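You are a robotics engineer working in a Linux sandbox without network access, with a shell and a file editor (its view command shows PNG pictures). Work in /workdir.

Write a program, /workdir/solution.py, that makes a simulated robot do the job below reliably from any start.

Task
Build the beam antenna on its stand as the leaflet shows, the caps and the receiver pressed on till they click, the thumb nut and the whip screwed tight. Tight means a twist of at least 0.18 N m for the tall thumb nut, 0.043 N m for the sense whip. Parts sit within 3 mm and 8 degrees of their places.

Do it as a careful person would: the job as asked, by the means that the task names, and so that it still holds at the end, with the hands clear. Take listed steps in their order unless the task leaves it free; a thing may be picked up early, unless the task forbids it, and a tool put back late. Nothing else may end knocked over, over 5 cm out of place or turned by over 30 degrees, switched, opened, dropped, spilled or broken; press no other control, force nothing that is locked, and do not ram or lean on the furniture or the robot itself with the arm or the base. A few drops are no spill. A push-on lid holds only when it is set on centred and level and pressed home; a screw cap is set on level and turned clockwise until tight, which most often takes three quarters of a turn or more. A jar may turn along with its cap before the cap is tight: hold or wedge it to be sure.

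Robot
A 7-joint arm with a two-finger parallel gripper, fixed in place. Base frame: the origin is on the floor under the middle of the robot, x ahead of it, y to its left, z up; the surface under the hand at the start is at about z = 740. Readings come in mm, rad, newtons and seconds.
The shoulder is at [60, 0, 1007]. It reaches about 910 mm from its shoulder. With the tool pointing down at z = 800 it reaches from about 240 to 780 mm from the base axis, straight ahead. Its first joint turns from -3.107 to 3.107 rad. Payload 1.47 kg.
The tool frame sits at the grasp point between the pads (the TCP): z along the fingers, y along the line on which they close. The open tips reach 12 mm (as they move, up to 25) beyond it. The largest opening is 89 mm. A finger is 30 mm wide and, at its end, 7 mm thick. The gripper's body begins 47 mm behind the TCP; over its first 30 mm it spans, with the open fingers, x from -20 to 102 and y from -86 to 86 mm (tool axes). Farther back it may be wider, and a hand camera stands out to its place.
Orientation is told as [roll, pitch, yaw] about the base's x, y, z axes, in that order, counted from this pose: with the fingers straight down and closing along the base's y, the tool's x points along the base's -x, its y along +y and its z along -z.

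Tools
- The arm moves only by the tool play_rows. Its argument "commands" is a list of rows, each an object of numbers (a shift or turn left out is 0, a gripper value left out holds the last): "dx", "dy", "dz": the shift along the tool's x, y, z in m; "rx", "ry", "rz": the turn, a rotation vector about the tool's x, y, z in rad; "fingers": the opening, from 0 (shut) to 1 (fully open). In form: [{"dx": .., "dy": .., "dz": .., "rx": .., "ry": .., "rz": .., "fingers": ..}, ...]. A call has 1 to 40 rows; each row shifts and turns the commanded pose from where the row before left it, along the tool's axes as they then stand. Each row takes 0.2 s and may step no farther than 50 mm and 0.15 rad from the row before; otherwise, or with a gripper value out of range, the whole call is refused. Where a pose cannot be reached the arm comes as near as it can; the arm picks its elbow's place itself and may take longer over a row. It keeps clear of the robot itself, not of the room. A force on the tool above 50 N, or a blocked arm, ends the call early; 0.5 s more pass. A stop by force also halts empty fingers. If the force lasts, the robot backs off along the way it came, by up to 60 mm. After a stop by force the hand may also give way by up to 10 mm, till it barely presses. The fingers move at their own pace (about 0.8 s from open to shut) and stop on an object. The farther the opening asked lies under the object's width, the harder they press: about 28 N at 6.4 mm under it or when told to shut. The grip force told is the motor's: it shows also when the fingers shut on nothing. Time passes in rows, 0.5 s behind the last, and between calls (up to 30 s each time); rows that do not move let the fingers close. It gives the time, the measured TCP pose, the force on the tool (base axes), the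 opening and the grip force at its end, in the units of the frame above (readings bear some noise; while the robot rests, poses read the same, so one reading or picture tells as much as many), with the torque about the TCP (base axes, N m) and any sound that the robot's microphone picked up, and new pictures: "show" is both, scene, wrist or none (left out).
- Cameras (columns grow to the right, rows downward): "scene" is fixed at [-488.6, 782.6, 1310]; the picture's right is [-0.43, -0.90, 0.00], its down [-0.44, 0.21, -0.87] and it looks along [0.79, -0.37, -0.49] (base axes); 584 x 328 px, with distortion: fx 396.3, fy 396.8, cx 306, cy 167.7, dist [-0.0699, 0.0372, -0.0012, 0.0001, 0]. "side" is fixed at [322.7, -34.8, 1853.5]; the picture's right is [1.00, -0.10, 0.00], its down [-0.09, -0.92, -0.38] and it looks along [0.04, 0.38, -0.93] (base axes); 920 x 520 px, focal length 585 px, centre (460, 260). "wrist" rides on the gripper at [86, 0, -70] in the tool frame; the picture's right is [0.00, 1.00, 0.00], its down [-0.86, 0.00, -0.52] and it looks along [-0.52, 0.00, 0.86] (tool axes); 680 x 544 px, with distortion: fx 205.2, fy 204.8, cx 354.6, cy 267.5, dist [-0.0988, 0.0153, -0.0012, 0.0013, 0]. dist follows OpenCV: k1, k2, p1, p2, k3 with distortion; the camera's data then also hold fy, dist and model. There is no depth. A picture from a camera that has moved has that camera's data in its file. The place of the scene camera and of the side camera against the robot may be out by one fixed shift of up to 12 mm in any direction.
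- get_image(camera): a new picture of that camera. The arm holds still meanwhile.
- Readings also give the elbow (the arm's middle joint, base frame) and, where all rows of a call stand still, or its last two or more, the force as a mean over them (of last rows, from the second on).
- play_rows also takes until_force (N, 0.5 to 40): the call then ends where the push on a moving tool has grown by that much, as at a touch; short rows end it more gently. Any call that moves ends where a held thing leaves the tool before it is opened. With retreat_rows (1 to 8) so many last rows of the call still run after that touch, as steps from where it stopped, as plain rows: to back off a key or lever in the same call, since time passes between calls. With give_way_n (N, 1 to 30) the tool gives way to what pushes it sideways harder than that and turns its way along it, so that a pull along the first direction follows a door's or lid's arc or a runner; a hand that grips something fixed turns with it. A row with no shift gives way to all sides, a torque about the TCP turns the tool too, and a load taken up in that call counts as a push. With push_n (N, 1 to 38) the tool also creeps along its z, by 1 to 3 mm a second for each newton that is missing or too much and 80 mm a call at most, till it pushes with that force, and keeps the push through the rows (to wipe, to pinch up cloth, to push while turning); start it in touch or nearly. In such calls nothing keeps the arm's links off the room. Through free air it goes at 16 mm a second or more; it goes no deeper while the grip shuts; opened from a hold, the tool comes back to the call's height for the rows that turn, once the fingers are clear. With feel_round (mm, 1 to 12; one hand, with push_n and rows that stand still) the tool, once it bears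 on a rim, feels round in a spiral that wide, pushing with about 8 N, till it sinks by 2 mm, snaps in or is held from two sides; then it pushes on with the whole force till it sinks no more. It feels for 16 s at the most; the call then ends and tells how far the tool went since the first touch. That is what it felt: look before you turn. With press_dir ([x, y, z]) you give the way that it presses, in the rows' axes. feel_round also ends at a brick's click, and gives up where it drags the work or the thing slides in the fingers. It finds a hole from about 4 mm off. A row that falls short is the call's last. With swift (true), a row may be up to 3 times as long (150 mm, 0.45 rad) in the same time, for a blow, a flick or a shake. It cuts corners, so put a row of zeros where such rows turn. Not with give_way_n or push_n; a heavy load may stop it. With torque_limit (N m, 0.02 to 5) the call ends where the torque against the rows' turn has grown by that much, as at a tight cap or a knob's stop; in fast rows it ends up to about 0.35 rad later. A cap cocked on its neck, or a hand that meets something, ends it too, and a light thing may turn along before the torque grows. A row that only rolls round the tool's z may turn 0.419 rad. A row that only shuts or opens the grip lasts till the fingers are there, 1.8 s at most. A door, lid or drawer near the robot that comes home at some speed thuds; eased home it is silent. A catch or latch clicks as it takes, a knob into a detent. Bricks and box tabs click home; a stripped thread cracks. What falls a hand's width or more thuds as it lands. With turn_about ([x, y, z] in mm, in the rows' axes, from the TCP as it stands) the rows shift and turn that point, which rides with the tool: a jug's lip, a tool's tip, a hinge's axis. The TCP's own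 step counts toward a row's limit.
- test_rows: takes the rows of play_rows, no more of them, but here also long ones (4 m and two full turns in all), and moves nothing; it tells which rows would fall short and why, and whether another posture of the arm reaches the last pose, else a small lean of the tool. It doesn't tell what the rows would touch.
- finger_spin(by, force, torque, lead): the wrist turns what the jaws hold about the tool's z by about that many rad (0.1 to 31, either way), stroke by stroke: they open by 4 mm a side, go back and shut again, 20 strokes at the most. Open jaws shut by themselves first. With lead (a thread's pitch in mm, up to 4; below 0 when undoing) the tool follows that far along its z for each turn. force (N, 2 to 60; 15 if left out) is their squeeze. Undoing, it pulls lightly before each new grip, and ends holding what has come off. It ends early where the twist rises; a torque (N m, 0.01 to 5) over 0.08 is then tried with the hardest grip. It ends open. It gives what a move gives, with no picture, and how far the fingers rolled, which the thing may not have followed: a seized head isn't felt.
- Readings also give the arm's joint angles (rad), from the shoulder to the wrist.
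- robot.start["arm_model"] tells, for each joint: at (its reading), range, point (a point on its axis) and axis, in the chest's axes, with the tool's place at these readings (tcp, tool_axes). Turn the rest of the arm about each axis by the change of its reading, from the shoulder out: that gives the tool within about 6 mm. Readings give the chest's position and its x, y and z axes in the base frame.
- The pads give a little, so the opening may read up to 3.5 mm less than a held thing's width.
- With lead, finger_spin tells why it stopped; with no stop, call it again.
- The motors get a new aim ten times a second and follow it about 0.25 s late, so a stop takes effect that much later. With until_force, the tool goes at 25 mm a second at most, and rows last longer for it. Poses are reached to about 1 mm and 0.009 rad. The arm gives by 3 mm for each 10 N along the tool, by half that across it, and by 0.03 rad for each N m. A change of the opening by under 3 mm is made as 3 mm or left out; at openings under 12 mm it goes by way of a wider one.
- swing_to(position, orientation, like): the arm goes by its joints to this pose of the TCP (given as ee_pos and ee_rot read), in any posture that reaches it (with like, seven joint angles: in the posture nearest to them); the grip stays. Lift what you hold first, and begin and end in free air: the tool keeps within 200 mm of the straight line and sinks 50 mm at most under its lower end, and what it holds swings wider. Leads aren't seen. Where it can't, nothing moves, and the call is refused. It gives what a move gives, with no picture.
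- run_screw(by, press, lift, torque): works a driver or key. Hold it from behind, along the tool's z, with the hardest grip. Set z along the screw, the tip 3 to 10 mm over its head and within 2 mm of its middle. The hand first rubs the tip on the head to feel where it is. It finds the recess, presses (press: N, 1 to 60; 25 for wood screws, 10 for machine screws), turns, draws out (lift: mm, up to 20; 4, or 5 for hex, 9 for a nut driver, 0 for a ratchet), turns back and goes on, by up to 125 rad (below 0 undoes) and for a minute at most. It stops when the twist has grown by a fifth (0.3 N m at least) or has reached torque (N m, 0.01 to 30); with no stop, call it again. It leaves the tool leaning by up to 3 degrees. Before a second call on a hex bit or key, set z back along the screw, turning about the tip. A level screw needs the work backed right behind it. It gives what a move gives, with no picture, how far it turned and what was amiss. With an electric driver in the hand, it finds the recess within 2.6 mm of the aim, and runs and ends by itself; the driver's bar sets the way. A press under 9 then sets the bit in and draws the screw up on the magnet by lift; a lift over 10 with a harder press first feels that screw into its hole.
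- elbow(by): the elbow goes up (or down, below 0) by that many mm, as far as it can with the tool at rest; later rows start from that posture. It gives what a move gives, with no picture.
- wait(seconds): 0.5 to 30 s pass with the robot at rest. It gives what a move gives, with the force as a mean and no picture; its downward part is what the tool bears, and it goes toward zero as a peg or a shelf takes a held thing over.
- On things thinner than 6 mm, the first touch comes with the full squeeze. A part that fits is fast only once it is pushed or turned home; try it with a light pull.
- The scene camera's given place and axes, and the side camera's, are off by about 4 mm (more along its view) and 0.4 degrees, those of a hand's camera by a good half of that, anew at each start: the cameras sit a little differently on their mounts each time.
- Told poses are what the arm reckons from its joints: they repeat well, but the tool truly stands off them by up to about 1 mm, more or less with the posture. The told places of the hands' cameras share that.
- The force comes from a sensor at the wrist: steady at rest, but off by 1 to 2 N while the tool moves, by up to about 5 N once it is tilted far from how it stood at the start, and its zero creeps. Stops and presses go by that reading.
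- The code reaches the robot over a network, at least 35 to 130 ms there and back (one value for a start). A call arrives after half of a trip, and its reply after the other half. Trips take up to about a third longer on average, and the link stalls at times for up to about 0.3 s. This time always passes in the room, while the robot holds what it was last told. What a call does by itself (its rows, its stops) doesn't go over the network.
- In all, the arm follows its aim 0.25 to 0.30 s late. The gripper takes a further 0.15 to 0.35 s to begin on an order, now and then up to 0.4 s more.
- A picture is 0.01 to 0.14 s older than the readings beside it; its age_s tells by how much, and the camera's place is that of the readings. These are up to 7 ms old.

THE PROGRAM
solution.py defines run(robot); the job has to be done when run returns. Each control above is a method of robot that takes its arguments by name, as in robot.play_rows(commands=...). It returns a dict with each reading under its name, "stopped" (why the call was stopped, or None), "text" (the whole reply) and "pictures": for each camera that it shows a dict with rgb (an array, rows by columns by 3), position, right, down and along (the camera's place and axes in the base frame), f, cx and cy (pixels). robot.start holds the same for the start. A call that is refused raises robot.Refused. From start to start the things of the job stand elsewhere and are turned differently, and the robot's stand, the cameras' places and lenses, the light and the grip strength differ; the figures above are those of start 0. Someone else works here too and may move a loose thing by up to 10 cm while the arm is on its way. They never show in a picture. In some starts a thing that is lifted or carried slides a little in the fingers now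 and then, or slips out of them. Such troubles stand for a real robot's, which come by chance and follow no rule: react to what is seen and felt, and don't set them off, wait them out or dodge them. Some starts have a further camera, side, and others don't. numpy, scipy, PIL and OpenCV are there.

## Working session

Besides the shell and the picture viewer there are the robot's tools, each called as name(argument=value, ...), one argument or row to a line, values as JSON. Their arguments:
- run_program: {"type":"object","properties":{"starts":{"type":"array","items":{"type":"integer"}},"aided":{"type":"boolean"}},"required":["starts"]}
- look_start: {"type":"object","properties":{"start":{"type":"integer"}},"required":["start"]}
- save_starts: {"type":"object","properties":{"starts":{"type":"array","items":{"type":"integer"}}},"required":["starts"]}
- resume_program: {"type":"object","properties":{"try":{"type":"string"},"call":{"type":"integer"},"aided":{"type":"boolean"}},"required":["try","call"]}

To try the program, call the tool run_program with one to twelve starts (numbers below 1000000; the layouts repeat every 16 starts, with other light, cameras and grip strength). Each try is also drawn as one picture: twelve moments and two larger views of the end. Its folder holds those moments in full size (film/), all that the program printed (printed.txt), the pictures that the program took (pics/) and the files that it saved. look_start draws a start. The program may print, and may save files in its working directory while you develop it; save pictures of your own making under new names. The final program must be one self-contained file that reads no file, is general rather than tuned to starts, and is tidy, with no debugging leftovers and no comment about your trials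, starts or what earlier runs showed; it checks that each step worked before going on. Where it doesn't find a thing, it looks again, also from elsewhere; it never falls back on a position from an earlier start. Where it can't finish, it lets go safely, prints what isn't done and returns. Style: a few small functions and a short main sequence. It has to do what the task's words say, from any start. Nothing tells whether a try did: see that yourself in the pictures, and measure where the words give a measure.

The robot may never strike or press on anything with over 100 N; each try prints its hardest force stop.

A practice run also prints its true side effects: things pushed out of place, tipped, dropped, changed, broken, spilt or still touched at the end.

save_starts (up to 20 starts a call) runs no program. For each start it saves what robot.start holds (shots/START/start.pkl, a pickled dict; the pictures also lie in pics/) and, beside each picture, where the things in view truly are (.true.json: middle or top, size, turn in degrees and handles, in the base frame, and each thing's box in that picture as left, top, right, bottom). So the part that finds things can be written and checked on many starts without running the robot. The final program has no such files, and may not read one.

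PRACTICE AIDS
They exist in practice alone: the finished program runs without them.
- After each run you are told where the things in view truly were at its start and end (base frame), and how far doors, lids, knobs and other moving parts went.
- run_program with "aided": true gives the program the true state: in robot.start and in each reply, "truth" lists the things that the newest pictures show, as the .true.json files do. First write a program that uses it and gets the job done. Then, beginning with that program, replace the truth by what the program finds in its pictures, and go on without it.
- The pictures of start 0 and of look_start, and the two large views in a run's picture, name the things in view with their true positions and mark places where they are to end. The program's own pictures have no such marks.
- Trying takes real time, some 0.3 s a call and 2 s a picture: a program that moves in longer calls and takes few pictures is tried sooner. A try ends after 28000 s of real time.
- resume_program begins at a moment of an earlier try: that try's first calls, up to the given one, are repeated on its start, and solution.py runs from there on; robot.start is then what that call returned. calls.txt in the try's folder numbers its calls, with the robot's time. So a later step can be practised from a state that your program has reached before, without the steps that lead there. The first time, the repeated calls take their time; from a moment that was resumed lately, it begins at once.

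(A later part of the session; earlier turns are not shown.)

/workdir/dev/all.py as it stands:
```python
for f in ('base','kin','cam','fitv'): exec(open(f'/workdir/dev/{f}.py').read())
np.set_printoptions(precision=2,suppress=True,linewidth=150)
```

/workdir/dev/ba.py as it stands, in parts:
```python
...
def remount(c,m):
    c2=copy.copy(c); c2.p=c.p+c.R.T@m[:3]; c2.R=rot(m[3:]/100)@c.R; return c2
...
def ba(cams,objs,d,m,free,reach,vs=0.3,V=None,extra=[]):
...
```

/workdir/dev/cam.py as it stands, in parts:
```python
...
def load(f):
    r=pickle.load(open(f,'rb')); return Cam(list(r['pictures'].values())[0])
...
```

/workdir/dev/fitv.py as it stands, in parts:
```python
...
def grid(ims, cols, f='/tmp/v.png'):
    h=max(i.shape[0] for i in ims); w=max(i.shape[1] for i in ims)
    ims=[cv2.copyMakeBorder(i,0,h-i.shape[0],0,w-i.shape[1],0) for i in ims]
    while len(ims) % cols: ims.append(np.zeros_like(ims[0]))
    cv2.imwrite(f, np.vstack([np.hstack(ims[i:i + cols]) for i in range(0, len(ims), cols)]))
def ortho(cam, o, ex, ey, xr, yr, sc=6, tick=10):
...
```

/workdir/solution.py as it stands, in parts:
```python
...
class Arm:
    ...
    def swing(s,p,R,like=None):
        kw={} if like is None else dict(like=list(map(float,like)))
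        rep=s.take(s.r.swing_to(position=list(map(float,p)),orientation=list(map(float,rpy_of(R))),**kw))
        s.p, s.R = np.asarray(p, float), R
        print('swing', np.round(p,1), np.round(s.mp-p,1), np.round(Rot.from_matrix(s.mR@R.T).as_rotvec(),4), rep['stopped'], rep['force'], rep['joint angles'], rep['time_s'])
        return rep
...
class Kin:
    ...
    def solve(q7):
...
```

View /tmp/v.png

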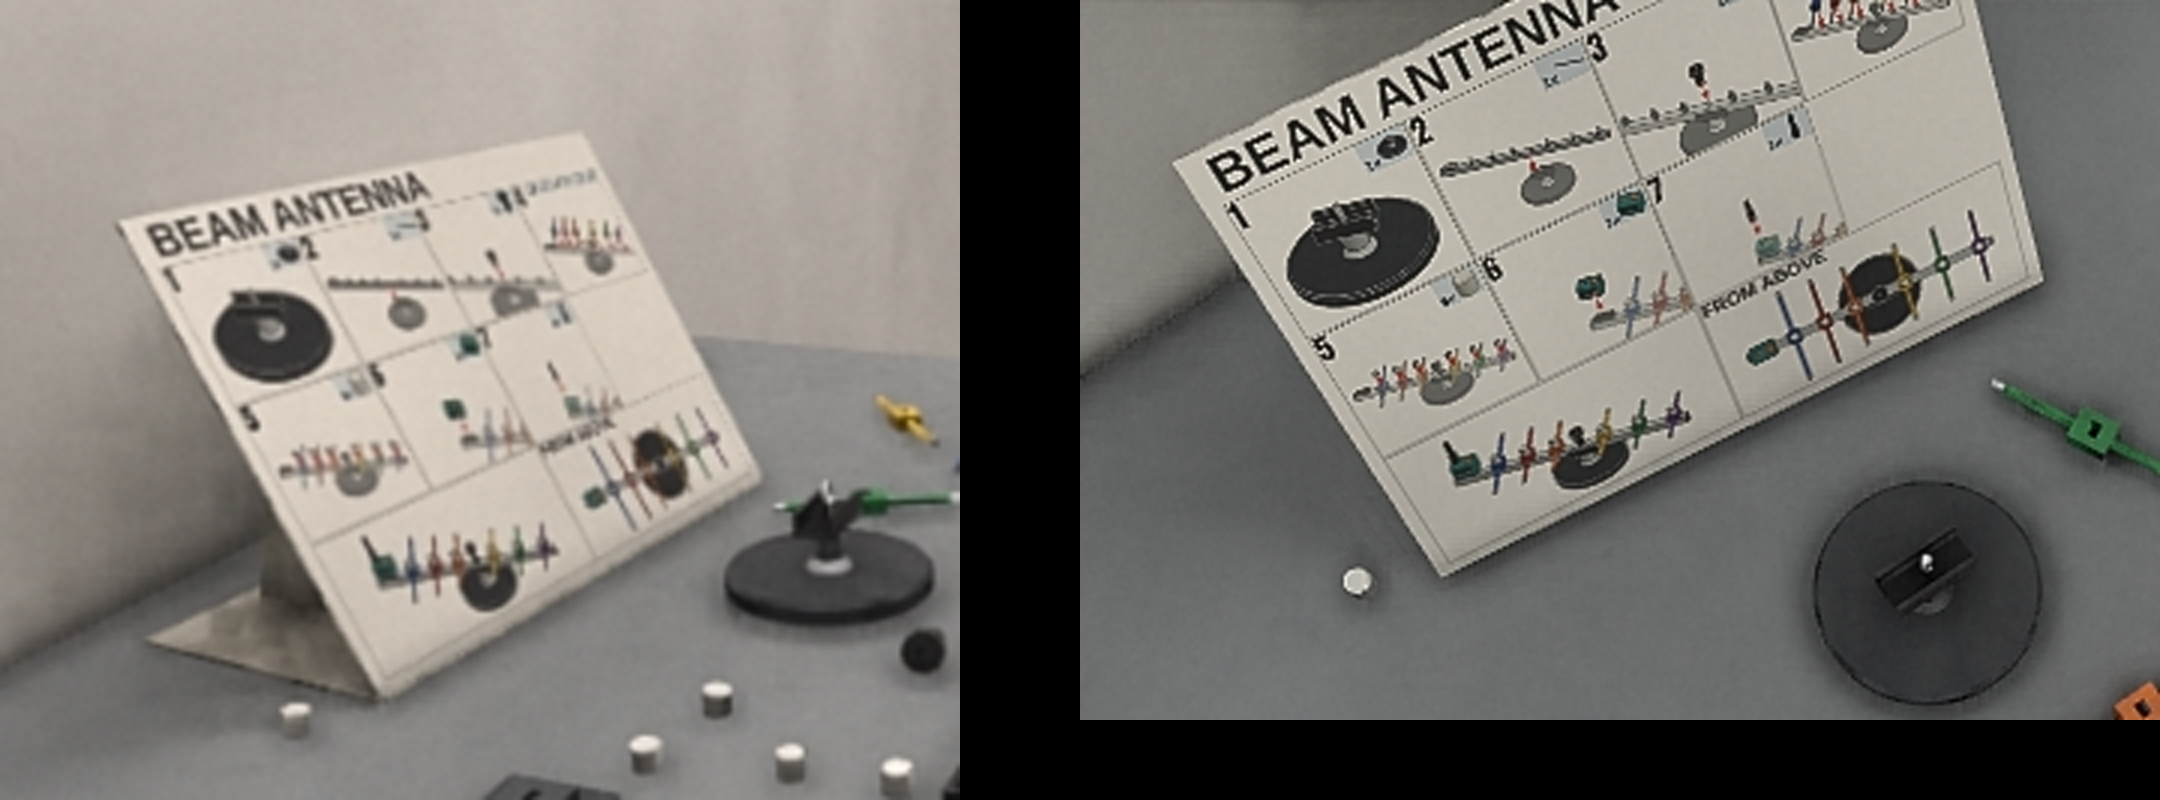

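```bash
cd /workdir; cat > /tmp/s.py <<'E'
exec(open('/workdir/dev/all.py').read())
st=pickle.load(open('shots/1/start.pkl','rb'))
A=Cam(st['pictures']['scene']); B=Cam(st['pictures']['side'])
a=lambda x,y:(np.array([x,y])+.5)/4-.5+[60,40]
b=lambda x,y:(np.array([x-1080,y])+.5)/3-.5+[170,0]
TL=tri([(A,a(121,220)),(B,b(1173,161))]); BL=tri([(A,a(386,697)),(B,b(1445,576))]); BR=tri([(A,a(762,478)),(B,b(2044,281))])
print(TL,BL,BR,np.linalg.norm(TL-BL),np.linalg.norm(BL-BR))
print(A.at(a(386,697),742),B.at(b(1445,576),742),A.at(a(762,478),742),B.at(b(2044,281),742),A.at(a(148,639),741))
d=pickle.load(open('data/survey1.pkl','rb'))
c=Cam(d[3]['pictures']['wrist'])
cv2.imwrite('/tmp/v.png',ortho(c,[0,0,741],[0,-1,0],[1,0,0],(-330,300),(600,850),sc=2.5,tick=20))
E
python3 /tmp/s.py
```

```text
[ 858.85  266.14 1002.15] [711.96 282.25 734.8 ] [ 660.59 -137.36  732.92] 305.4667692637269 422.7466099519709
[706.62 293.49 742.  ] [705.84 280.36 742.  ] [ 652.26 -114.36  742.  ] [ 655.09 -135.02  742.  ] [900.   269.25 741.  ]
```

View /tmp/v.png

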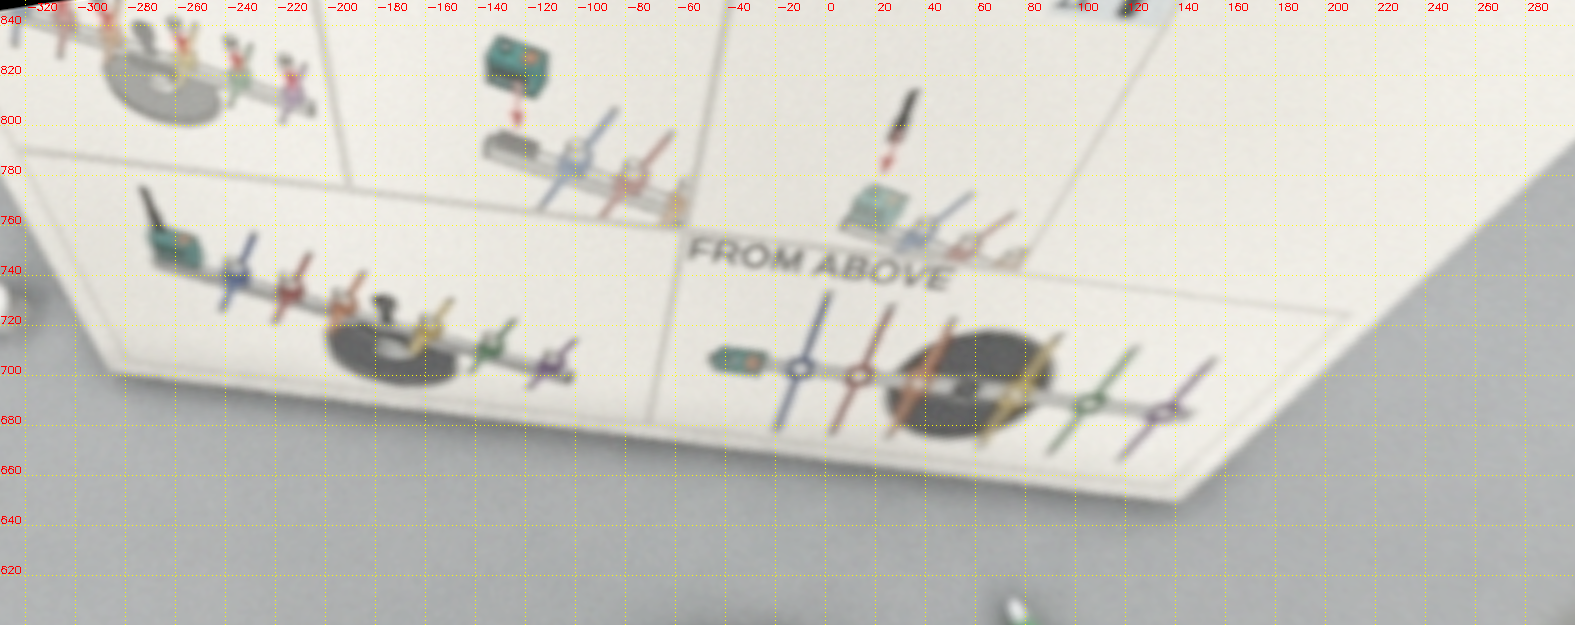

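```bash
cd /workdir; ls runs/003_start1/*.pkl runs/004_start1/*.pkl runs/018_start1/*.pkl| xargs -n1 basename | tr '\n' ' '; cat > /tmp/s.py <<'E'
exec(open('/workdir/dev/ba.py').read())
import glob
b=pickle.load(open('dev/ba2.pkl','rb'))
for x in b:
    if isinstance(x,dict) and 'boom' in x:
        for k,v in x.items():
            T=v[1] if isinstance(v,list) else v
            print(k,T[:3,3],Rot.from_matrix(T[:3,:3]).as_euler('xyz',degrees=True))
m=np.array([0.87,-4.35,2.46,0.44,-0.14,-0.24])
fs=sorted(glob.glob('runs/00[34]_start1/*.pkl'))
ims=[]
for P,h in (([553,395,747],80),([481,520,756],45)):
  c=[(np.linalg.norm(load(f).p-P),f) for f in fs]; c.sort()
  n=0
  for dd,f in c:
    cam=remount(load(f),m); uv=cam.px(P)
    if not(60<uv[0]<620 and 60<uv[1]<330) or (np.array(P)-cam.p)@cam.R[2]<0: continue
    r=h*205/dd; M=np.array([[250/r,0,250-uv[0]*250/r],[0,250/r,250-uv[1]*250/r]])
    im=cv2.warpAffine(cam.rgb[:,:,::-1].copy(),M,(500,500),flags=cv2.INTER_CUBIC); cv2.putText(im,f[5:],(5,15),0,.5,(0,255,255),1); ims.append(im); n+=1
    if n==4: break
grid(ims,4)
E
python3 /tmp/s.py
```

```text
boom0.pkl boom1.pkl boom2.pkl boom3.pkl boom4.pkl el0.pkl jig0.pkl nut0.pkl ov0.pkl ov1.pkl rec0.pkl st0.pkl st1.pkl whip0.pkl cap.pkl el.pkl jig90.pkl nut-80.pkl nut0.pkl nut100.pkl post.pkl post2.pkl rec-90.pkl rec150.pkl rectop.pkl sock.pkl socktop.pkl st-100.pkl st0.pkl st100.pkl stlow.pkl sttop.pkl whip-21.pkl whip0.pkl whip159.pkl whip70.pkl rec_held.pkl rec_set.pkl boom [342.91  90.63 740.  ] [ -0.     0.   -91.05]
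blue [ 508.25 -281.75  740.  ] [   0.      0.   -179.97]
red [ 276.88 -249.86  740.  ] [  0.     0.   169.37]
orange [387.72 -24.88 740.  ] [ 0.    0.   -0.92]
yellow [ 593. -312.  740.] [   0.    0. -140.]
green [ 548.32 -102.96  740.  ] [  0.     0.   -63.47]
purple [ 389.76 -250.03  740.  ] [ -0.     0.   -17.85]
cap0 [515.19 227.   740.  ] [-0.   -0.   -2.01]
cap1 [285.23  90.4  740.  ] [0.   0.   1.79]
cap2 [389.96 279.26 740.  ] [0.   0.   0.24]
cap3 [524.3  295.67 740.  ] [ 0.   -0.   -0.07]
cap4 [447.99 281.15 740.  ] [ 0.   -0.    1.86]
stand [522.73  39.3  740.  ] [-0.    0.   89.89]
rec [470.99 527.94 756.  ] [90.    0.   52.14]
nut [425.17 113.09 747.65] [ 24.34  77.17 121.38]
whip [329.38 352.3  749.75] [-171.77   85.38  -12.68]
```

View /tmp/v.png

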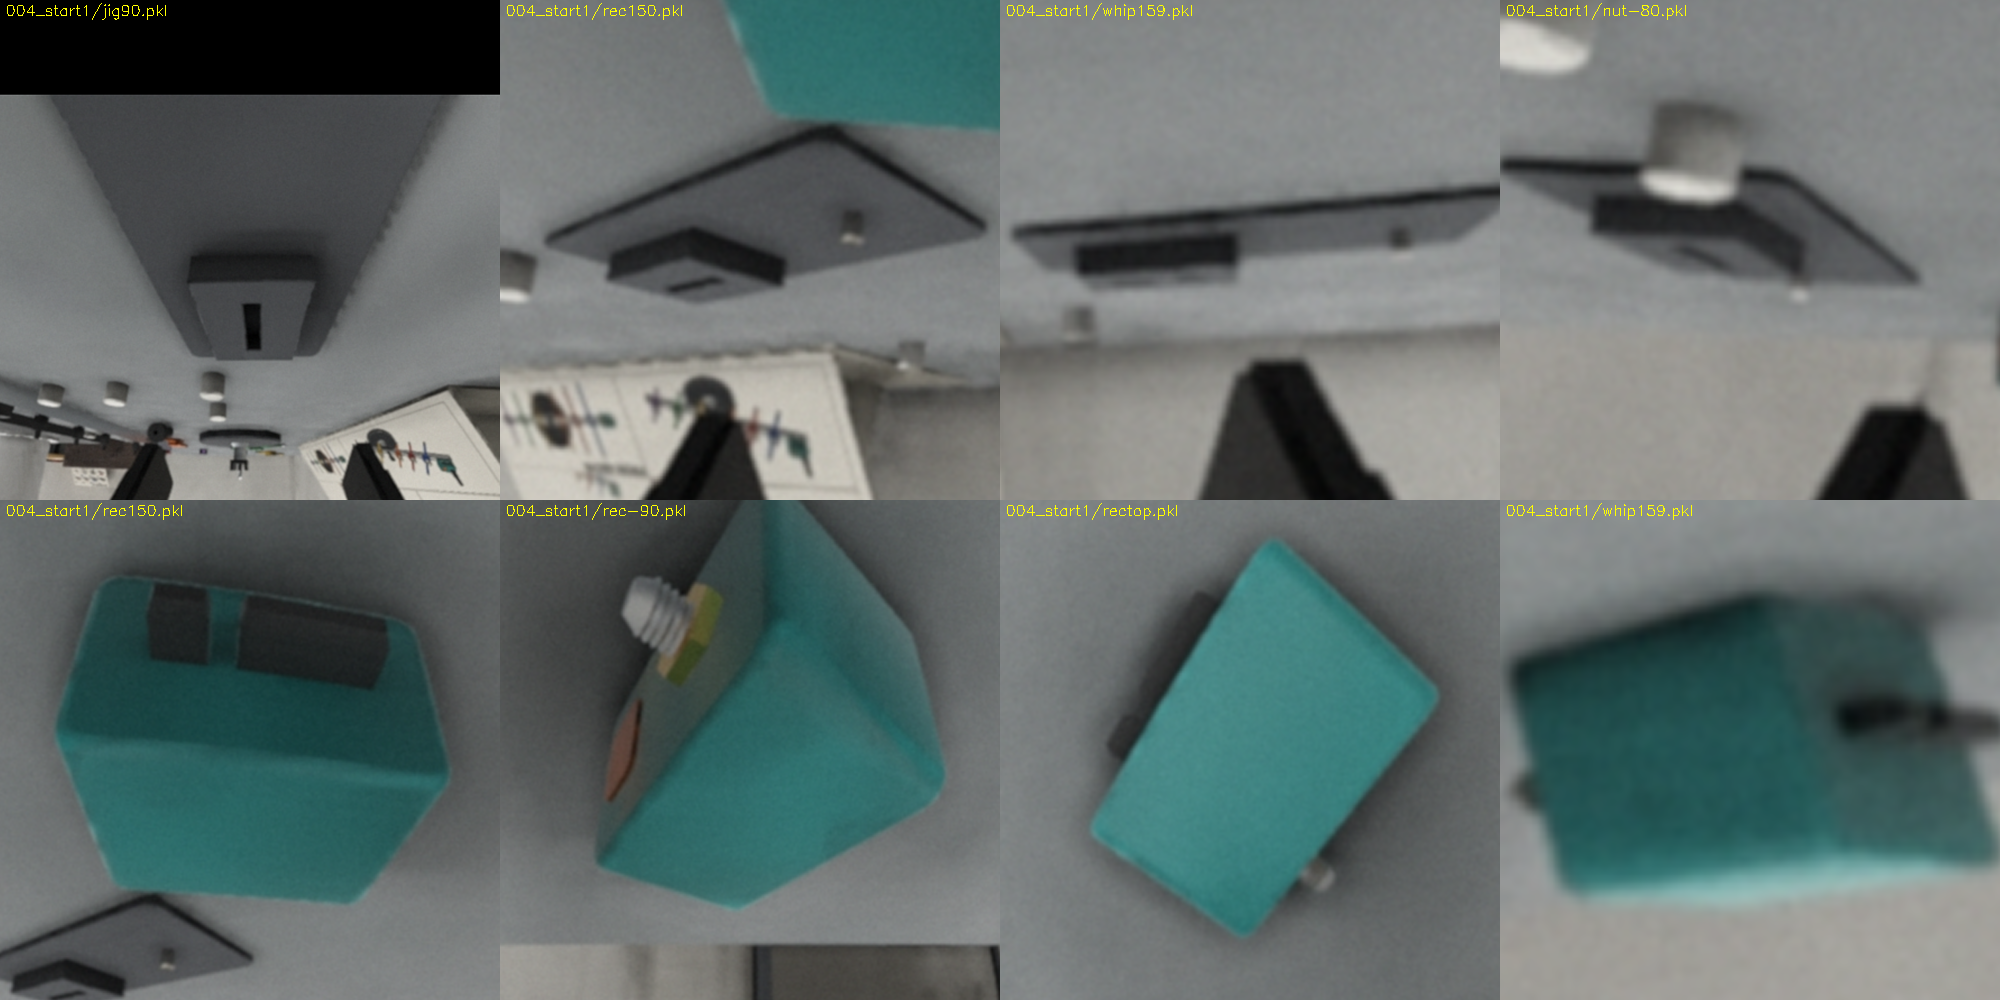

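```bash
mkdir -p /workdir/src; cd /workdir
cat > src/1_shapes.py <<'E'
"""Builds the beam antenna on its stand.

Things are found by fitting their shapes to pictures of the wrist camera. Each part is picked up, turned over on
the table if need be, lined up over its seat, lowered by touch and then pressed or screwed home.
Lengths are in mm, forces in N, and poses are 4 x 4 matrices in the base frame.
"""
from dataclasses import dataclass
from itertools import product

import cv2
import numpy as np
from numpy.linalg import inv, norm
from scipy.spatial import ConvexHull
from scipy.spatial.transform import Rotation

TABLE = 740.0
X, Y, Z = np.eye(3)


class Setback(Exception):
    """A step did not work out, and may be tried again."""


# ---------------------------------------------------------------- poses and solids

def pose(position=(0, 0, 0), axes=np.eye(3)):
    T = np.eye(4)
    T[:3, :3], T[:3, 3] = axes, position
    return T


def shift(x=0.0, y=0.0, z=0.0):
    return pose((x, y, z))


def turn(axis, degrees):
    return pose(axes=Rotation.from_rotvec(np.radians(degrees) * axis).as_matrix())


def apply(T, points):
    return np.asarray(points, float) @ T[:3, :3].T + T[:3, 3]


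def twist(A, B):
    """The rotation vector that turns pose A into pose B, in A's axes."""
    return Rotation.from_matrix(A[:3, :3].T @ B[:3, :3]).as_rotvec()


def apart(A, B):
    return norm(A[:3, 3] - B[:3, 3])


def bearing(v):
    return np.degrees(np.arctan2(v[1], v[0]))


def box(x, y, z):
    """Corners of a box; each side is a range or a half length."""
    return np.array(list(product(*[s if np.ndim(s) else (-s, s) for s in (x, y, z)])), float)


def lathe(*profile, sides=20):
    """Corners of a round body about z with the given (radius, height) outline."""
    a = np.arange(sides) * 2 * np.pi / sides
    return np.vstack([np.c_[r * np.cos(a), r * np.sin(a), np.full(sides, z)] for r, z in profile])


class Solid:
    """A convex body. Its colour is given as a multiple of the table's."""

    def __init__(self, corners, colour):
        hull = ConvexHull(corners)
        self.corners, self.colour = corners, np.ones(3) * colour
        self.planes = np.unique(hull.equations.round(5), axis=0)
        self.centre = (corners.min(0) + corners.max(0)) / 2
        self.radius = norm(corners - self.centre, axis=1).max()
        normals = hull.equations[:, :3]
        edges = [(np.delete(hull.simplices[f], k), (f, g)) for f, beside in enumerate(hull.neighbors)
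                 for k, g in enumerate(beside) if f < g and normals[f] @ normals[g] < 0.9999]
        self.edges, self.faces = corners[[e for e, _ in edges]], normals[[f for _, f in edges]]

    def moved(self, T):
        return Solid(apply(T, self.corners), self.colour)


def cast(things, origins, rays):
    """The distance along each ray to the first of the things or to the table, and the colour seen there."""
    origins = np.broadcast_to(origins, rays.shape)
    depth, colour = (origins[:, 2] - TABLE + 3) / np.maximum(-rays[:, 2], 1e-3), np.ones(rays.shape)

    def passing(o, d, centre, radius):
        v = centre - o
        return np.nonzero(np.einsum('ij,ij->i', v, v) - np.einsum('ij,ij->i', v, d) ** 2 < radius ** 2)[0]

    for thing in things:
        near = passing(origins, rays, thing.T[:3, 3], thing.radius)
        o, d = apply(inv(thing.T), origins[near]), rays[near] @ thing.T[:3, :3]
        for solid in thing.solids if len(near) else ():
            i = passing(o, d, solid.centre, solid.radius)
            if len(i):
                slope = d[i] @ solid.planes[:, :3].T + 1e-9
                t = -(o[i] @ solid.planes[:, :3].T + solid.planes[:, 3]) / slope
                entry = np.where(slope < 0, t, 0)
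                face, entry = entry.argmax(1), entry.max(1)
                hit = (entry < np.where(slope > 0, t, np.inf).min(1)) & (entry < depth[near[i]])
                light = 0.5 + 0.5 * np.clip(solid.planes[face[hit], :3] @ thing.T[2, :3], -0.3, 1)
                depth[near[i[hit]]], colour[near[i[hit]]] = entry[hit], np.outer(light, solid.colour)
    return depth, colour


def grid(centre, half, step, height):
    """A level square grid of points."""
    a = np.arange(-(half // step), half // step + 1) * step
    return np.dstack([*np.meshgrid(centre[0] + a, centre[1] + a), np.full((len(a), len(a)), height)])


def from_above(things, cells):
    """Height and colour of the things over each cell of a grid."""
    origins = (cells * [1, 1, 0]).reshape(-1, 3) + (TABLE + 500) * Z
    depth, colour = cast(things, origins, np.broadcast_to(-Z, origins.shape))
    height = np.maximum(TABLE + 500 - depth, TABLE)
    return height.reshape(cells.shape[:2]).astype(np.float32), colour.reshape(cells.shape).astype(np.float32)


E
cat > src/2_kit.py <<'E'
# ---------------------------------------------------------------- the kit

@dataclass(eq=False)
class Kind:
    name: str
    solids: list
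    rests: tuple = (np.eye(4),)     # the ways it can lie on the table, upright first
    holds: tuple = ()               # (point, closing axis, width) for the fingers
    round: bool = False             # the same all round its z
    turns: int = 2                  # how many headings look alike from afar
    lean: float = 0                 # how far from plumb the hand may be when it mounts it, in degrees
    entry: float = 0                # how high over its seat it first meets what it goes on
    home: float = 0                 # how high over its seat it stops at most, once it has found its way


class Thing:
    def __init__(self, kind, T):
        self.kind, self.T, self.solids, self.radius = kind, T, [], 0
        self.add(kind.solids)

    def add(self, solids):
        self.solids = self.solids + solids
        self.corners = np.vstack([solid.corners for solid in self.solids])
        self.radius = norm(self.corners, axis=1).max()


DARK, STEEL, UNKNOWN = 0.33, 1.8, np.nan
POSTS = (-150, -97, -44, 44, 110, 176)
SOCKET, STUD = -204, -9
ALL_ROUND = [turn(Z, a)[:3, 0] for a in range(0, 180, 15)]


def element(name, length, colour):
    def rod(radius, a, b):
        return apply(shift(z=7) @ turn(X, 90), lathe((radius, a), (radius, b), sides=12))

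    end = length / 2
    solids = [Solid(box(11, 13, (0, 14)), colour), Solid(box(5.2, 3.7, (13, 14.1)), 0.2 * np.array(colour)),
              Solid(rod(4, 6 - end, end - 6), colour)] + [Solid(rod(3, s * (end - 6), s * end), STEEL) for s in (1, -1)]
    holds = [((0, 0, 8), X, 22), ((8, 0, 11), Y, 26), ((-8, 0, 11), Y, 26)]
    return Kind(f'{name} element', solids, holds=holds, turns=1, lean=10, entry=22, home=2.5)


def stand_solids():
    wall = np.array([(x, y, z) for x in (-28, 28) for y, z in ((8.4, 50), (13.5, 50), (13.5, 61), (11, 61), (8.4, 58.5))])
    return [Solid(lathe((70, 0), (70, 13), (68, 15), sides=48), 0.55), Solid(lathe((15.8, 15), (15.8, 22)), 1.2),
            Solid(lathe((11, 22), (11, 44)), 1.2), Solid(box(28, 13.5, (44, 50)), DARK),
            Solid(wall, DARK), Solid(wall * [1, -1, 1], DARK), Solid(lathe((3.1, 61), (3.1, 73.5), (2, 75)), STEEL)]


def boom_solids():
    post = [Solid(box(4.9, 3.4, (16, 29.5)), DARK), Solid(lathe((2.4, 29.5), (2.4, 37), (1.4, 38), sides=12), DARK)]
    return [Solid(box((-228.5, 196.5), 8, (0, 16)), 1.5), Solid(box((-232, -228.5), 8, (0, 16)), DARK),
            Solid(box((196.5, 200), 8, (0, 16)), DARK), Solid(lathe((3.3, 15), (3.3, 16.1)), DARK),
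            Solid(box(18, 8, (16, 26)) + SOCKET * X, 0.45), Solid(box(13.5, 2, (25, 26.1)) + SOCKET * X, 0.05),
            *[solid.moved(shift(x)) for x in POSTS for solid in post]]


def receiver_solids():
    case = np.vstack([lathe((4, 0), (4, 28), sides=12) + corner for corner in box(18, 12, (0,))])
    return [Solid(case, (0.4, 1.05, 1.02)), Solid(box((-13, -6.6), 1.7, (-6, 0)), 0.6),
            Solid(box((-3.1, 12.7), 1.7, (-6, 0)), 0.6), Solid(lathe((5, 28), (5, 30), sides=6) + STUD * X, (1.5, 1.3, 0.6)),
            Solid(lathe((3, 30), (3, 34.5), (2, 36)) + STUD * X, STEEL)]


def lying(height, degrees):
    return shift(z=height) @ turn(X, degrees)


STAND = Kind('stand', stand_solids(), turns=14)
HOLDER = Kind('holder', [Solid(box(60, 30, (0, 4)), 0.6), Solid(box((0, 44), 17, (4, 16)), 0.6),
                         Solid(box((8, 36), 2, (15, 16.1)), 0.05), Solid(lathe((3, 4), (3, 12)) - 38 * X, STEEL)])
LEAFLET = Kind('leaflet', [Solid(apply(lying(4, -30), box(210, (0, 2), (0, 297))), 1.6), Solid(box(210, (2, 190), (0, 2)), 1.1)])
ROBOT = Kind('robot', [Solid(lathe((90, 0), (90, 400)), UNKNOWN)])
BOOM = Kind('boom', boom_solids(), holds=[((-47, 0, 8), Y, 16)], entry=25, home=2.5)
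NUT = Kind('thumb nut', [Solid(lathe((7.1, 0), (7.1, 24.2)), DARK), Solid(lathe((12.7, 24.2), (12.7, 35)), DARK)],
           (np.eye(4), lying(7.3, 78), lying(35, 180)), [((0, 0, 29), a, 25) for a in ALL_ROUND], True, entry=9, home=7.5)
ELEMENTS = [element('blue', 176, (0.45, 0.72, 1.4)), element('red', 164, (1.5, 0.45, 0.42)),
            element('orange', 154, (1.7, 0.9, 0.45)), element('yellow', 148, (1.65, 1.4, 0.4)),
            element('green', 142, (0.42, 0.98, 0.45)), element('purple', 136, (0.88, 0.48, 1.2))]
CAP = Kind('cap', [Solid(lathe((8, 0), (8, 15)), 1.6)], (np.eye(4), lying(8, 90)),
           [((0, 0, 9), a, 16) for a in ALL_ROUND], True, entry=8, home=4)
RECEIVER = Kind('receiver', receiver_solids(),
                (lying(16, 90), lying(16, -90), shift(z=22) @ turn(Y, 90), shift(z=22) @ turn(Y, -90)),
                [((0, 0, 14), X, 44), ((0, 0, 14), Y, 32)], turns=4, lean=45, entry=6, home=3)
WHIP = Kind('whip', [Solid(lathe((7.3, 0), (7.2, 24), (5.2, 30)), DARK), Solid(lathe((5.2, 30), (4.9, 55), (3, 58)), DARK)],
            (np.eye(4), lying(8.5, 93)), [((0, 0, 42), a, 10.3) for a in ALL_ROUND], True, entry=6, home=4.5)

STEPS = [(BOOM, shift(z=50)), (NUT, shift(z=66)),
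         *[(kind, shift(x, z=66)) for kind, x in zip(ELEMENTS, POSTS)], *[(CAP, shift(x, z=80)) for x in POSTS],
         (RECEIVER, shift(SOCKET, z=76)), (WHIP, shift(SOCKET + STUD, z=106))]


def fingertip(opening):
    """How far the fingertips reach beyond the tool frame."""
    return np.sqrt(55 ** 2 - (opening / 2 - 9) ** 2) - 30


def hand_boxes(opening):
    """The two fingers, then the rest of the hand, in the tool frame."""
    tip, y = fingertip(opening), opening / 2
    finger = [box(15.4, (y, y + 7.5), (tip - 38, tip)), box(9, (y, y + 13), (tip - 38, tip - 16))]
    link = box(19, (y, y + 22), (tip - 50, tip - 36))
    return [*finger, *[b * [1, -1, 1] for b in finger], link, link * [1, -1, 1], box(19, y + 34, (-47, tip - 50)),
            box(20, 59 + 0.3 * opening, (-95, -47)), box((-20, 102), 45, (-100, -47)), box(40, 40, (-250, -80))]


E
cat > src/3_vision.py <<'E'
# ---------------------------------------------------------------- seeing

LOOSE = (20, 20, 0.3, 0.003, 0.003, 1)      # how unsure the place and turn of a thing on the table are


class Camera:
    """What all pictures share: the table's colour, and how far the camera sits off its told place."""

    def __init__(self, start):
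        self.offset, self.table = np.zeros(6), None
        view = View(self, start)
        u, v = view.project(grid(start['ee_pos'], 100, 5, TABLE).reshape(-1, 3)).round().astype(int).T
        self.table = np.median(view.image[v, u], axis=0)


class View:
    """A picture of the wrist camera, with its colours as multiples of the table's."""

    def __init__(self, camera, reply):
        picture = reply['pictures']['wrist']
        self.camera, self.lens = camera, np.array(picture['dist'])
        axes = Rotation.from_matrix(np.c_[picture['right'], picture['down'], picture['along']]).as_matrix()
        self.told = pose(picture['position'], axes)
        self.focal, self.middle = np.array([picture['f'], picture['fy']]), np.array([picture['cx'], picture['cy']])
        solids = [Solid(b, 0.3 if i < 4 else UNKNOWN) for i, b in enumerate(hand_boxes(reply['opening'])[:7])]
        self.hand = Thing(Kind('hand', solids), tool_pose(reply))
        self.image = picture['rgb'].astype(np.float32)
        if camera.table is not None:
            ratio = cv2.resize(self.image, None, fx=1 / 8, fy=1 / 8, interpolation=cv2.INTER_AREA) / camera.table
            gain = ratio.mean(2)
            plain = (np.ptp(ratio, axis=2) < 0.04 * gain) & (abs(gain - 1) < 0.3)
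            self.image /= camera.table * (np.median(gain[plain]) if plain.mean() > 0.05 else 1)

    @property
    def T(self):
        return self.told @ pose(self.camera.offset[:3], Rotation.from_rotvec(self.camera.offset[3:]).as_matrix())

    def project(self, points):
        """Pixel places of points; those out of sight come out at -1."""
        c = apply(inv(self.T), points)
        x, y = (c[:, :2] / np.maximum(c[:, 2:], 1e-3)).T
        r, (k1, k2, p1, p2, k3) = x * x + y * y, self.lens
        g = 1 + r * (k1 + r * (k2 + r * k3))
        uv = np.c_[x * g + 2 * p1 * x * y + p2 * (r + 2 * x * x), y * g + p1 * (r + 2 * y * y) + 2 * p2 * x * y]
        uv = uv * self.focal + self.middle
        seen = (r < 3.6) & (uv > 6).all(1) & (uv < np.array(self.image.shape[1::-1]) * [1, 0.78] - 6).all(1)
        return np.where(seen[:, None], uv, -1)

    def colours(self, uv):
        uv = uv.astype(np.float32)
        return cv2.remap(self.image, uv[..., 0], uv[..., 1], cv2.INTER_CUBIC)

    def trace(self, points, things):
        """Whether each point is in plain sight, and the colour expected in its direction."""
        eye = self.T[:3, 3]
        distance = norm(points - eye, axis=1)
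        depth, colour = cast([*things, self.hand], eye, (points - eye) / distance[:, None])
        return depth > distance - 0.5, colour


class Outline:
    """Points along the edges of a thing that a view should show, with the colours on their two sides."""

    def __init__(self, thing, view, others, focus=None):
        eye = apply(inv(thing.T), view.T[:3, 3])
        edges, faces = np.vstack([s.edges for s in thing.solids]), np.vstack([s.faces for s in thing.solids])
        facing = np.einsum('ijk,ik->ij', faces, eye - edges[:, 0]) > 0
        sharp = (faces[:, 0] * faces[:, 1]).sum(1) < 0.8
        edges = edges[(facing[:, 0] != facing[:, 1]) | (facing[:, 0] & sharp)]
        along = edges[:, 1] - edges[:, 0]
        pixels = norm(along, axis=1) * view.focal[0] / norm(edges.mean(1) - eye, axis=1)
        counts = np.clip(pixels / 2.5, 1, 80).astype(int)
        share = np.concatenate([(np.arange(n) + 0.5) / n for n in counts])
        along = np.repeat(along, counts, 0)
        points = apply(thing.T, np.repeat(edges[:, 0], counts, 0) + share[:, None] * along)
        sight = points - view.T[:3, 3]
        across = np.cross(sight, along @ thing.T[:3, :3].T)
        across *= (norm(sight, axis=1) / view.focal[0] / (norm(across, axis=1) + 1e-9))[:, None]
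        keep = (view.project(points + 2 * across)[:, 0] > 0) & (view.project(points - 2 * across)[:, 0] > 0)
        if focus is not None:
            keep &= norm(points - focus, axis=1) < 90
        points, across = points[keep], across[keep]
        seen, colours = view.trace(np.vstack([points, points - across, points + across]), [thing, *others])
        sides = colours.reshape(3, -1, 3)[1:]
        keep = seen[:len(points)] & (norm(sides[1] - sides[0], axis=1) > 0.15)
        self.view, self.points, self.sides = view, points[keep], sides[:, keep]
        self.weight = np.repeat(np.minimum(pixels / 2.5, 1), counts)[np.nonzero(keep)[0] * 0] if False else None
        self.uv = view.project(self.points)
        slopes = np.dstack([view.project(self.points + 0.01 * axis) - self.uv for axis in (X, Y, Z)]) / 0.01
        tangent = np.einsum('ijk,ik->ij', slopes, np.cross(self.points - view.T[:3, 3], across[keep]))
        normal = tangent[:, ::-1] * [1, -1] / (norm(tangent, axis=1)[:, None] + 1e-9)
        self.normal = normal * np.sign(np.einsum('ij,ijk,ik->i', normal, slopes, across[keep]))[:, None]
        self.slope = np.einsum('ij,ijk->ik', self.normal, slopes)

    def profiles(self, steps):
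        return self.view.colours(self.uv[:, None] + np.asarray(steps)[:, None] * self.normal[:, None])

    def misses(self, reach):
        """How many pixels off each point the real edge lies, and how much that finding is worth."""
        steps = np.arange(-reach - 1.5, reach + 1.6, 0.5)
        change = self.sides[1] - self.sides[0]
        level = np.einsum('ijk,ik->ij', self.profiles(steps), change / norm(change, axis=1)[:, None])
        rise, steps = level[:, 4:] - level[:, :-4], steps[2:-2]
        k = (rise * (1 - 0.4 * (steps / (reach + 0.5)) ** 2))[:, 1:-1].argmax(1) + 1
        a, b, c = (rise[np.arange(len(k)), k + j] for j in (-1, 0, 1))
        miss = steps[k] + 0.25 * np.clip((a - c) / np.minimum(a - 2 * b + c, -1e-6), -2, 2)
        return miss, np.clip(b / 0.3, 0, 1) * (b > 0.12 * norm(change, axis=1)) / (1 + (4 * miss / reach) ** 2)

    def agreement(self):
        """How well the colours beside each point match those expected, from about 0 to 1."""
        real = self.profiles((-1.3, 1.3)).swapaxes(0, 1)
        a, b = real[1] - real[0], self.sides[1] - self.sides[0]
        alike = np.exp(-((real.mean(0) - self.sides.mean(0)) ** 2).sum(1) / 0.5)
        return alike * 2 * (a * b).sum(1) / (a * a + b * b).sum(1)


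def outlines(thing, views, others, focus=None):
    others = [other for other in others if other is not thing]
    found = [Outline(thing, view, others, focus) for view in views if apart(view.T, thing.T) < 500 + thing.radius]
    return [outline for outline in found if len(outline.points) > 4]


def equations(outline, centre, reach):
    """Normal equations for a small motion of the thing about centre, and for one of the camera on its mount."""
    miss, weight = outline.misses(reach)
    eye, g = outline.view.T, outline.slope
    J = np.c_[g, np.cross(outline.points - centre, g), -g @ eye[:3, :3], -np.cross(outline.points - eye[:3, 3], g) @ eye[:3, :3]]
    return J.T @ (J * weight[:, None]) / 0.5, J.T @ (weight * miss) / 0.5


def nudge(thing, step, centre):
    thing.T = pose(centre + step[:3], Rotation.from_rotvec(step[3:]).as_matrix()) @ pose(-centre) @ thing.T


def match(thing, views, others, focus=None):
    """How well the views show the thing where it is thought to be, from about 0 to 1."""
    marks = [outline.agreement() for outline in outlines(thing, views, others, focus)]
    return sum(m.sum() for m in marks) / (sum(map(len, marks)) + 5)


def fit(thing, views, others, doubt=LOOSE, axes=np.eye(3), reaches=(6, 3, 2, 2), focus=None):
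    """Moves the thing till its edges lie on those in the views; doubt is told along the given axes."""
    frame = np.kron(np.eye(2), axes)
    prior, moved = frame @ np.diag(np.array(doubt) ** -2.0) @ frame.T, np.zeros(6)
    for reach in reaches:
        centre = apply(thing.T, thing.solids[0].centre) if focus is None else focus
        H, g = prior, -prior @ moved
        for outline in outlines(thing, views, others, focus):
            a, b = equations(outline, centre, reach)
            H, g = H + a[:6, :6], g + b[:6]
        step = np.linalg.solve(H, g)
        nudge(thing, step, centre)
        moved += step
    return match(thing, views, others, focus)


def calibrate(things, views, others):
    """Finds how the camera sits on its mount, together with the places of things that several views show."""
    camera, n = views[0].camera, 6 * len(things)
    prior = np.r_[np.tile(LOOSE, len(things)), 4, 4, 4, 0.006, 0.006, 0.006] ** -2.0
    moved = np.r_[np.zeros(n), camera.offset]
    for reach in (4, 3, 2, 2, 2):
        H, g = np.diag(prior), -prior * moved
        for k, thing in enumerate(things):
            i = np.r_[6 * k:6 * k + 6, n:n + 6]
            for outline in outlines(thing, views, others):
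                a, b = equations(outline, thing.T[:3, 3], reach)
                H[np.ix_(i, i)] += a
                g[i] += b
        step = np.linalg.solve(H, g)
        moved += step
        camera.offset = moved[n:].copy()
        for k, thing in enumerate(things):
            nudge(thing, step[6 * k:6 * k + 6], thing.T[:3, 3].copy())


class Map:
    """The views put together into one picture of the table from above."""

    def __init__(self, views, centre, half, others):
        self.cells = grid(centre, half, 3, TABLE + 11)
        points, total, weights = self.cells.reshape(-1, 3), 1e-3, 1e-3
        for view in views:
            uv = view.project(points)
            seen = uv[:, 0] > 0
            seen[seen] = view.trace(points[seen], [*others])[0]
            weight = (seen * (400 / norm(points - view.T[:3, 3], axis=1)) ** 5).reshape(*self.cells.shape[:2], 1)
            total, weights = total + weight * view.colours(uv.reshape(*weight.shape[:2], 2)), weights + weight
        self.views, self.picture = views, (total / weights).astype(np.float32)

    def guesses(self, kind, rest, count):
        """The likeliest poses of a kind in one way of lying, by its colours from above."""
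        corners = apply(rest, Thing(kind, rest).corners)
        low = corners[corners[:, 2] < 65]
        centred = pose((low.min(0) + low.max(0)) * [-0.5, -0.5, 0]) @ rest
        radius = norm(np.ptp(low[:, :2], axis=0)) / 2
        cells, costs, poses = grid((0, 0), radius + 12, 3, TABLE), [], []
        for angle in np.linspace(0, 180, int(radius / 2.5) + 1, endpoint=False):
            poses.append(shift(z=TABLE) @ turn(Z, angle) @ centred)
            height, colour = from_above([Thing(kind, poses[-1])], cells)
            mask = cv2.dilate(np.uint8((height > TABLE + 3) & (height < TABLE + 65)), np.ones((5, 5))) * (height < TABLE + 65)
            colour = cv2.GaussianBlur(colour, (0, 0), 0.7)
            padded = cv2.copyMakeBorder(self.picture, *[len(cells) // 2] * 4, cv2.BORDER_CONSTANT, value=(1, 1, 1))
            costs.append(cv2.matchTemplate(padded, colour, cv2.TM_SQDIFF, mask=np.uint8(mask)) / ((colour[mask > 0] - 1) ** 2).sum())
        angle, cost = np.argmin(costs, axis=0), np.min(costs, axis=0)
        for _ in range(count):
            v, u = np.unravel_index(cost.argmin(), cost.shape)
            if cost[v, u] < 0.9:
                yield cost[v, u], pose(self.cells[v, u] * [1, 1, 0]) @ poses[angle[v, u]]
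            cv2.circle(cost, (int(u), int(v)), int(np.clip(radius / 6, 5, 12)), 9, -1)


E
cat > /tmp/t.py <<'E'
import sys,glob,time,pickle,json
for f in sorted(glob.glob('/workdir/src/[123]*.py')): exec(open(f).read())
def tool_pose(reply): return pose(reply['ee_pos'],Rotation.from_euler('xyz',reply['ee_rot']).as_matrix()@np.diag([-1.,1,-1]))
ims=[]
for s in map(int,sys.argv[1:]):
    d=pickle.load(open(f'/workdir/data/survey{s}.pkl','rb'))
    t=time.time(); cam=Camera(d[0]); views=[View(cam,r) for r in d]; print(cam.table,time.time()-t)
    m=Map(views,(350,100),750,[]); print(time.time()-t)
    ims.append(np.clip(m.picture[::-1,:,::-1]*130,0,255).astype(np.uint8))
cv2.imwrite('/tmp/v.png',np.vstack([np.hstack(ims[i:i+4]) for i in range(0,len(ims),4)]))
E
python3 /tmp/t.py 0 1 2 3 4 5 6 7 8 9 10 11
```

```text
[136. 143. 148.] 0.04968142509460449
0.6494266986846924
[125. 128. 130.] 0.049251556396484375
0.6088662147521973
[143. 144. 143.] 0.03713488578796387
0.5723235607147217
[142. 142. 141.] 0.0350644588470459
0.5411767959594727
[137. 140. 138.] 0.035831451416015625
0.5584313869476318
[126. 128. 128.] 0.05440878868103027
0.6143934726715088
[163. 164. 163.] 0.03723859786987305
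0.5858373641967773
[112. 106. 103.] 0.0354611873626709
0.5914642810821533
[153. 154. 158.] 0.03661084175109863
0.541550874710083
[127. 114. 103.] 0.03507423400878906
0.5529158115386963
[154. 157. 156.] 0.036345720291137695
0.5531065464019775
[120. 120. 119.] 0.03476119041442871
0.5383701324462891
```

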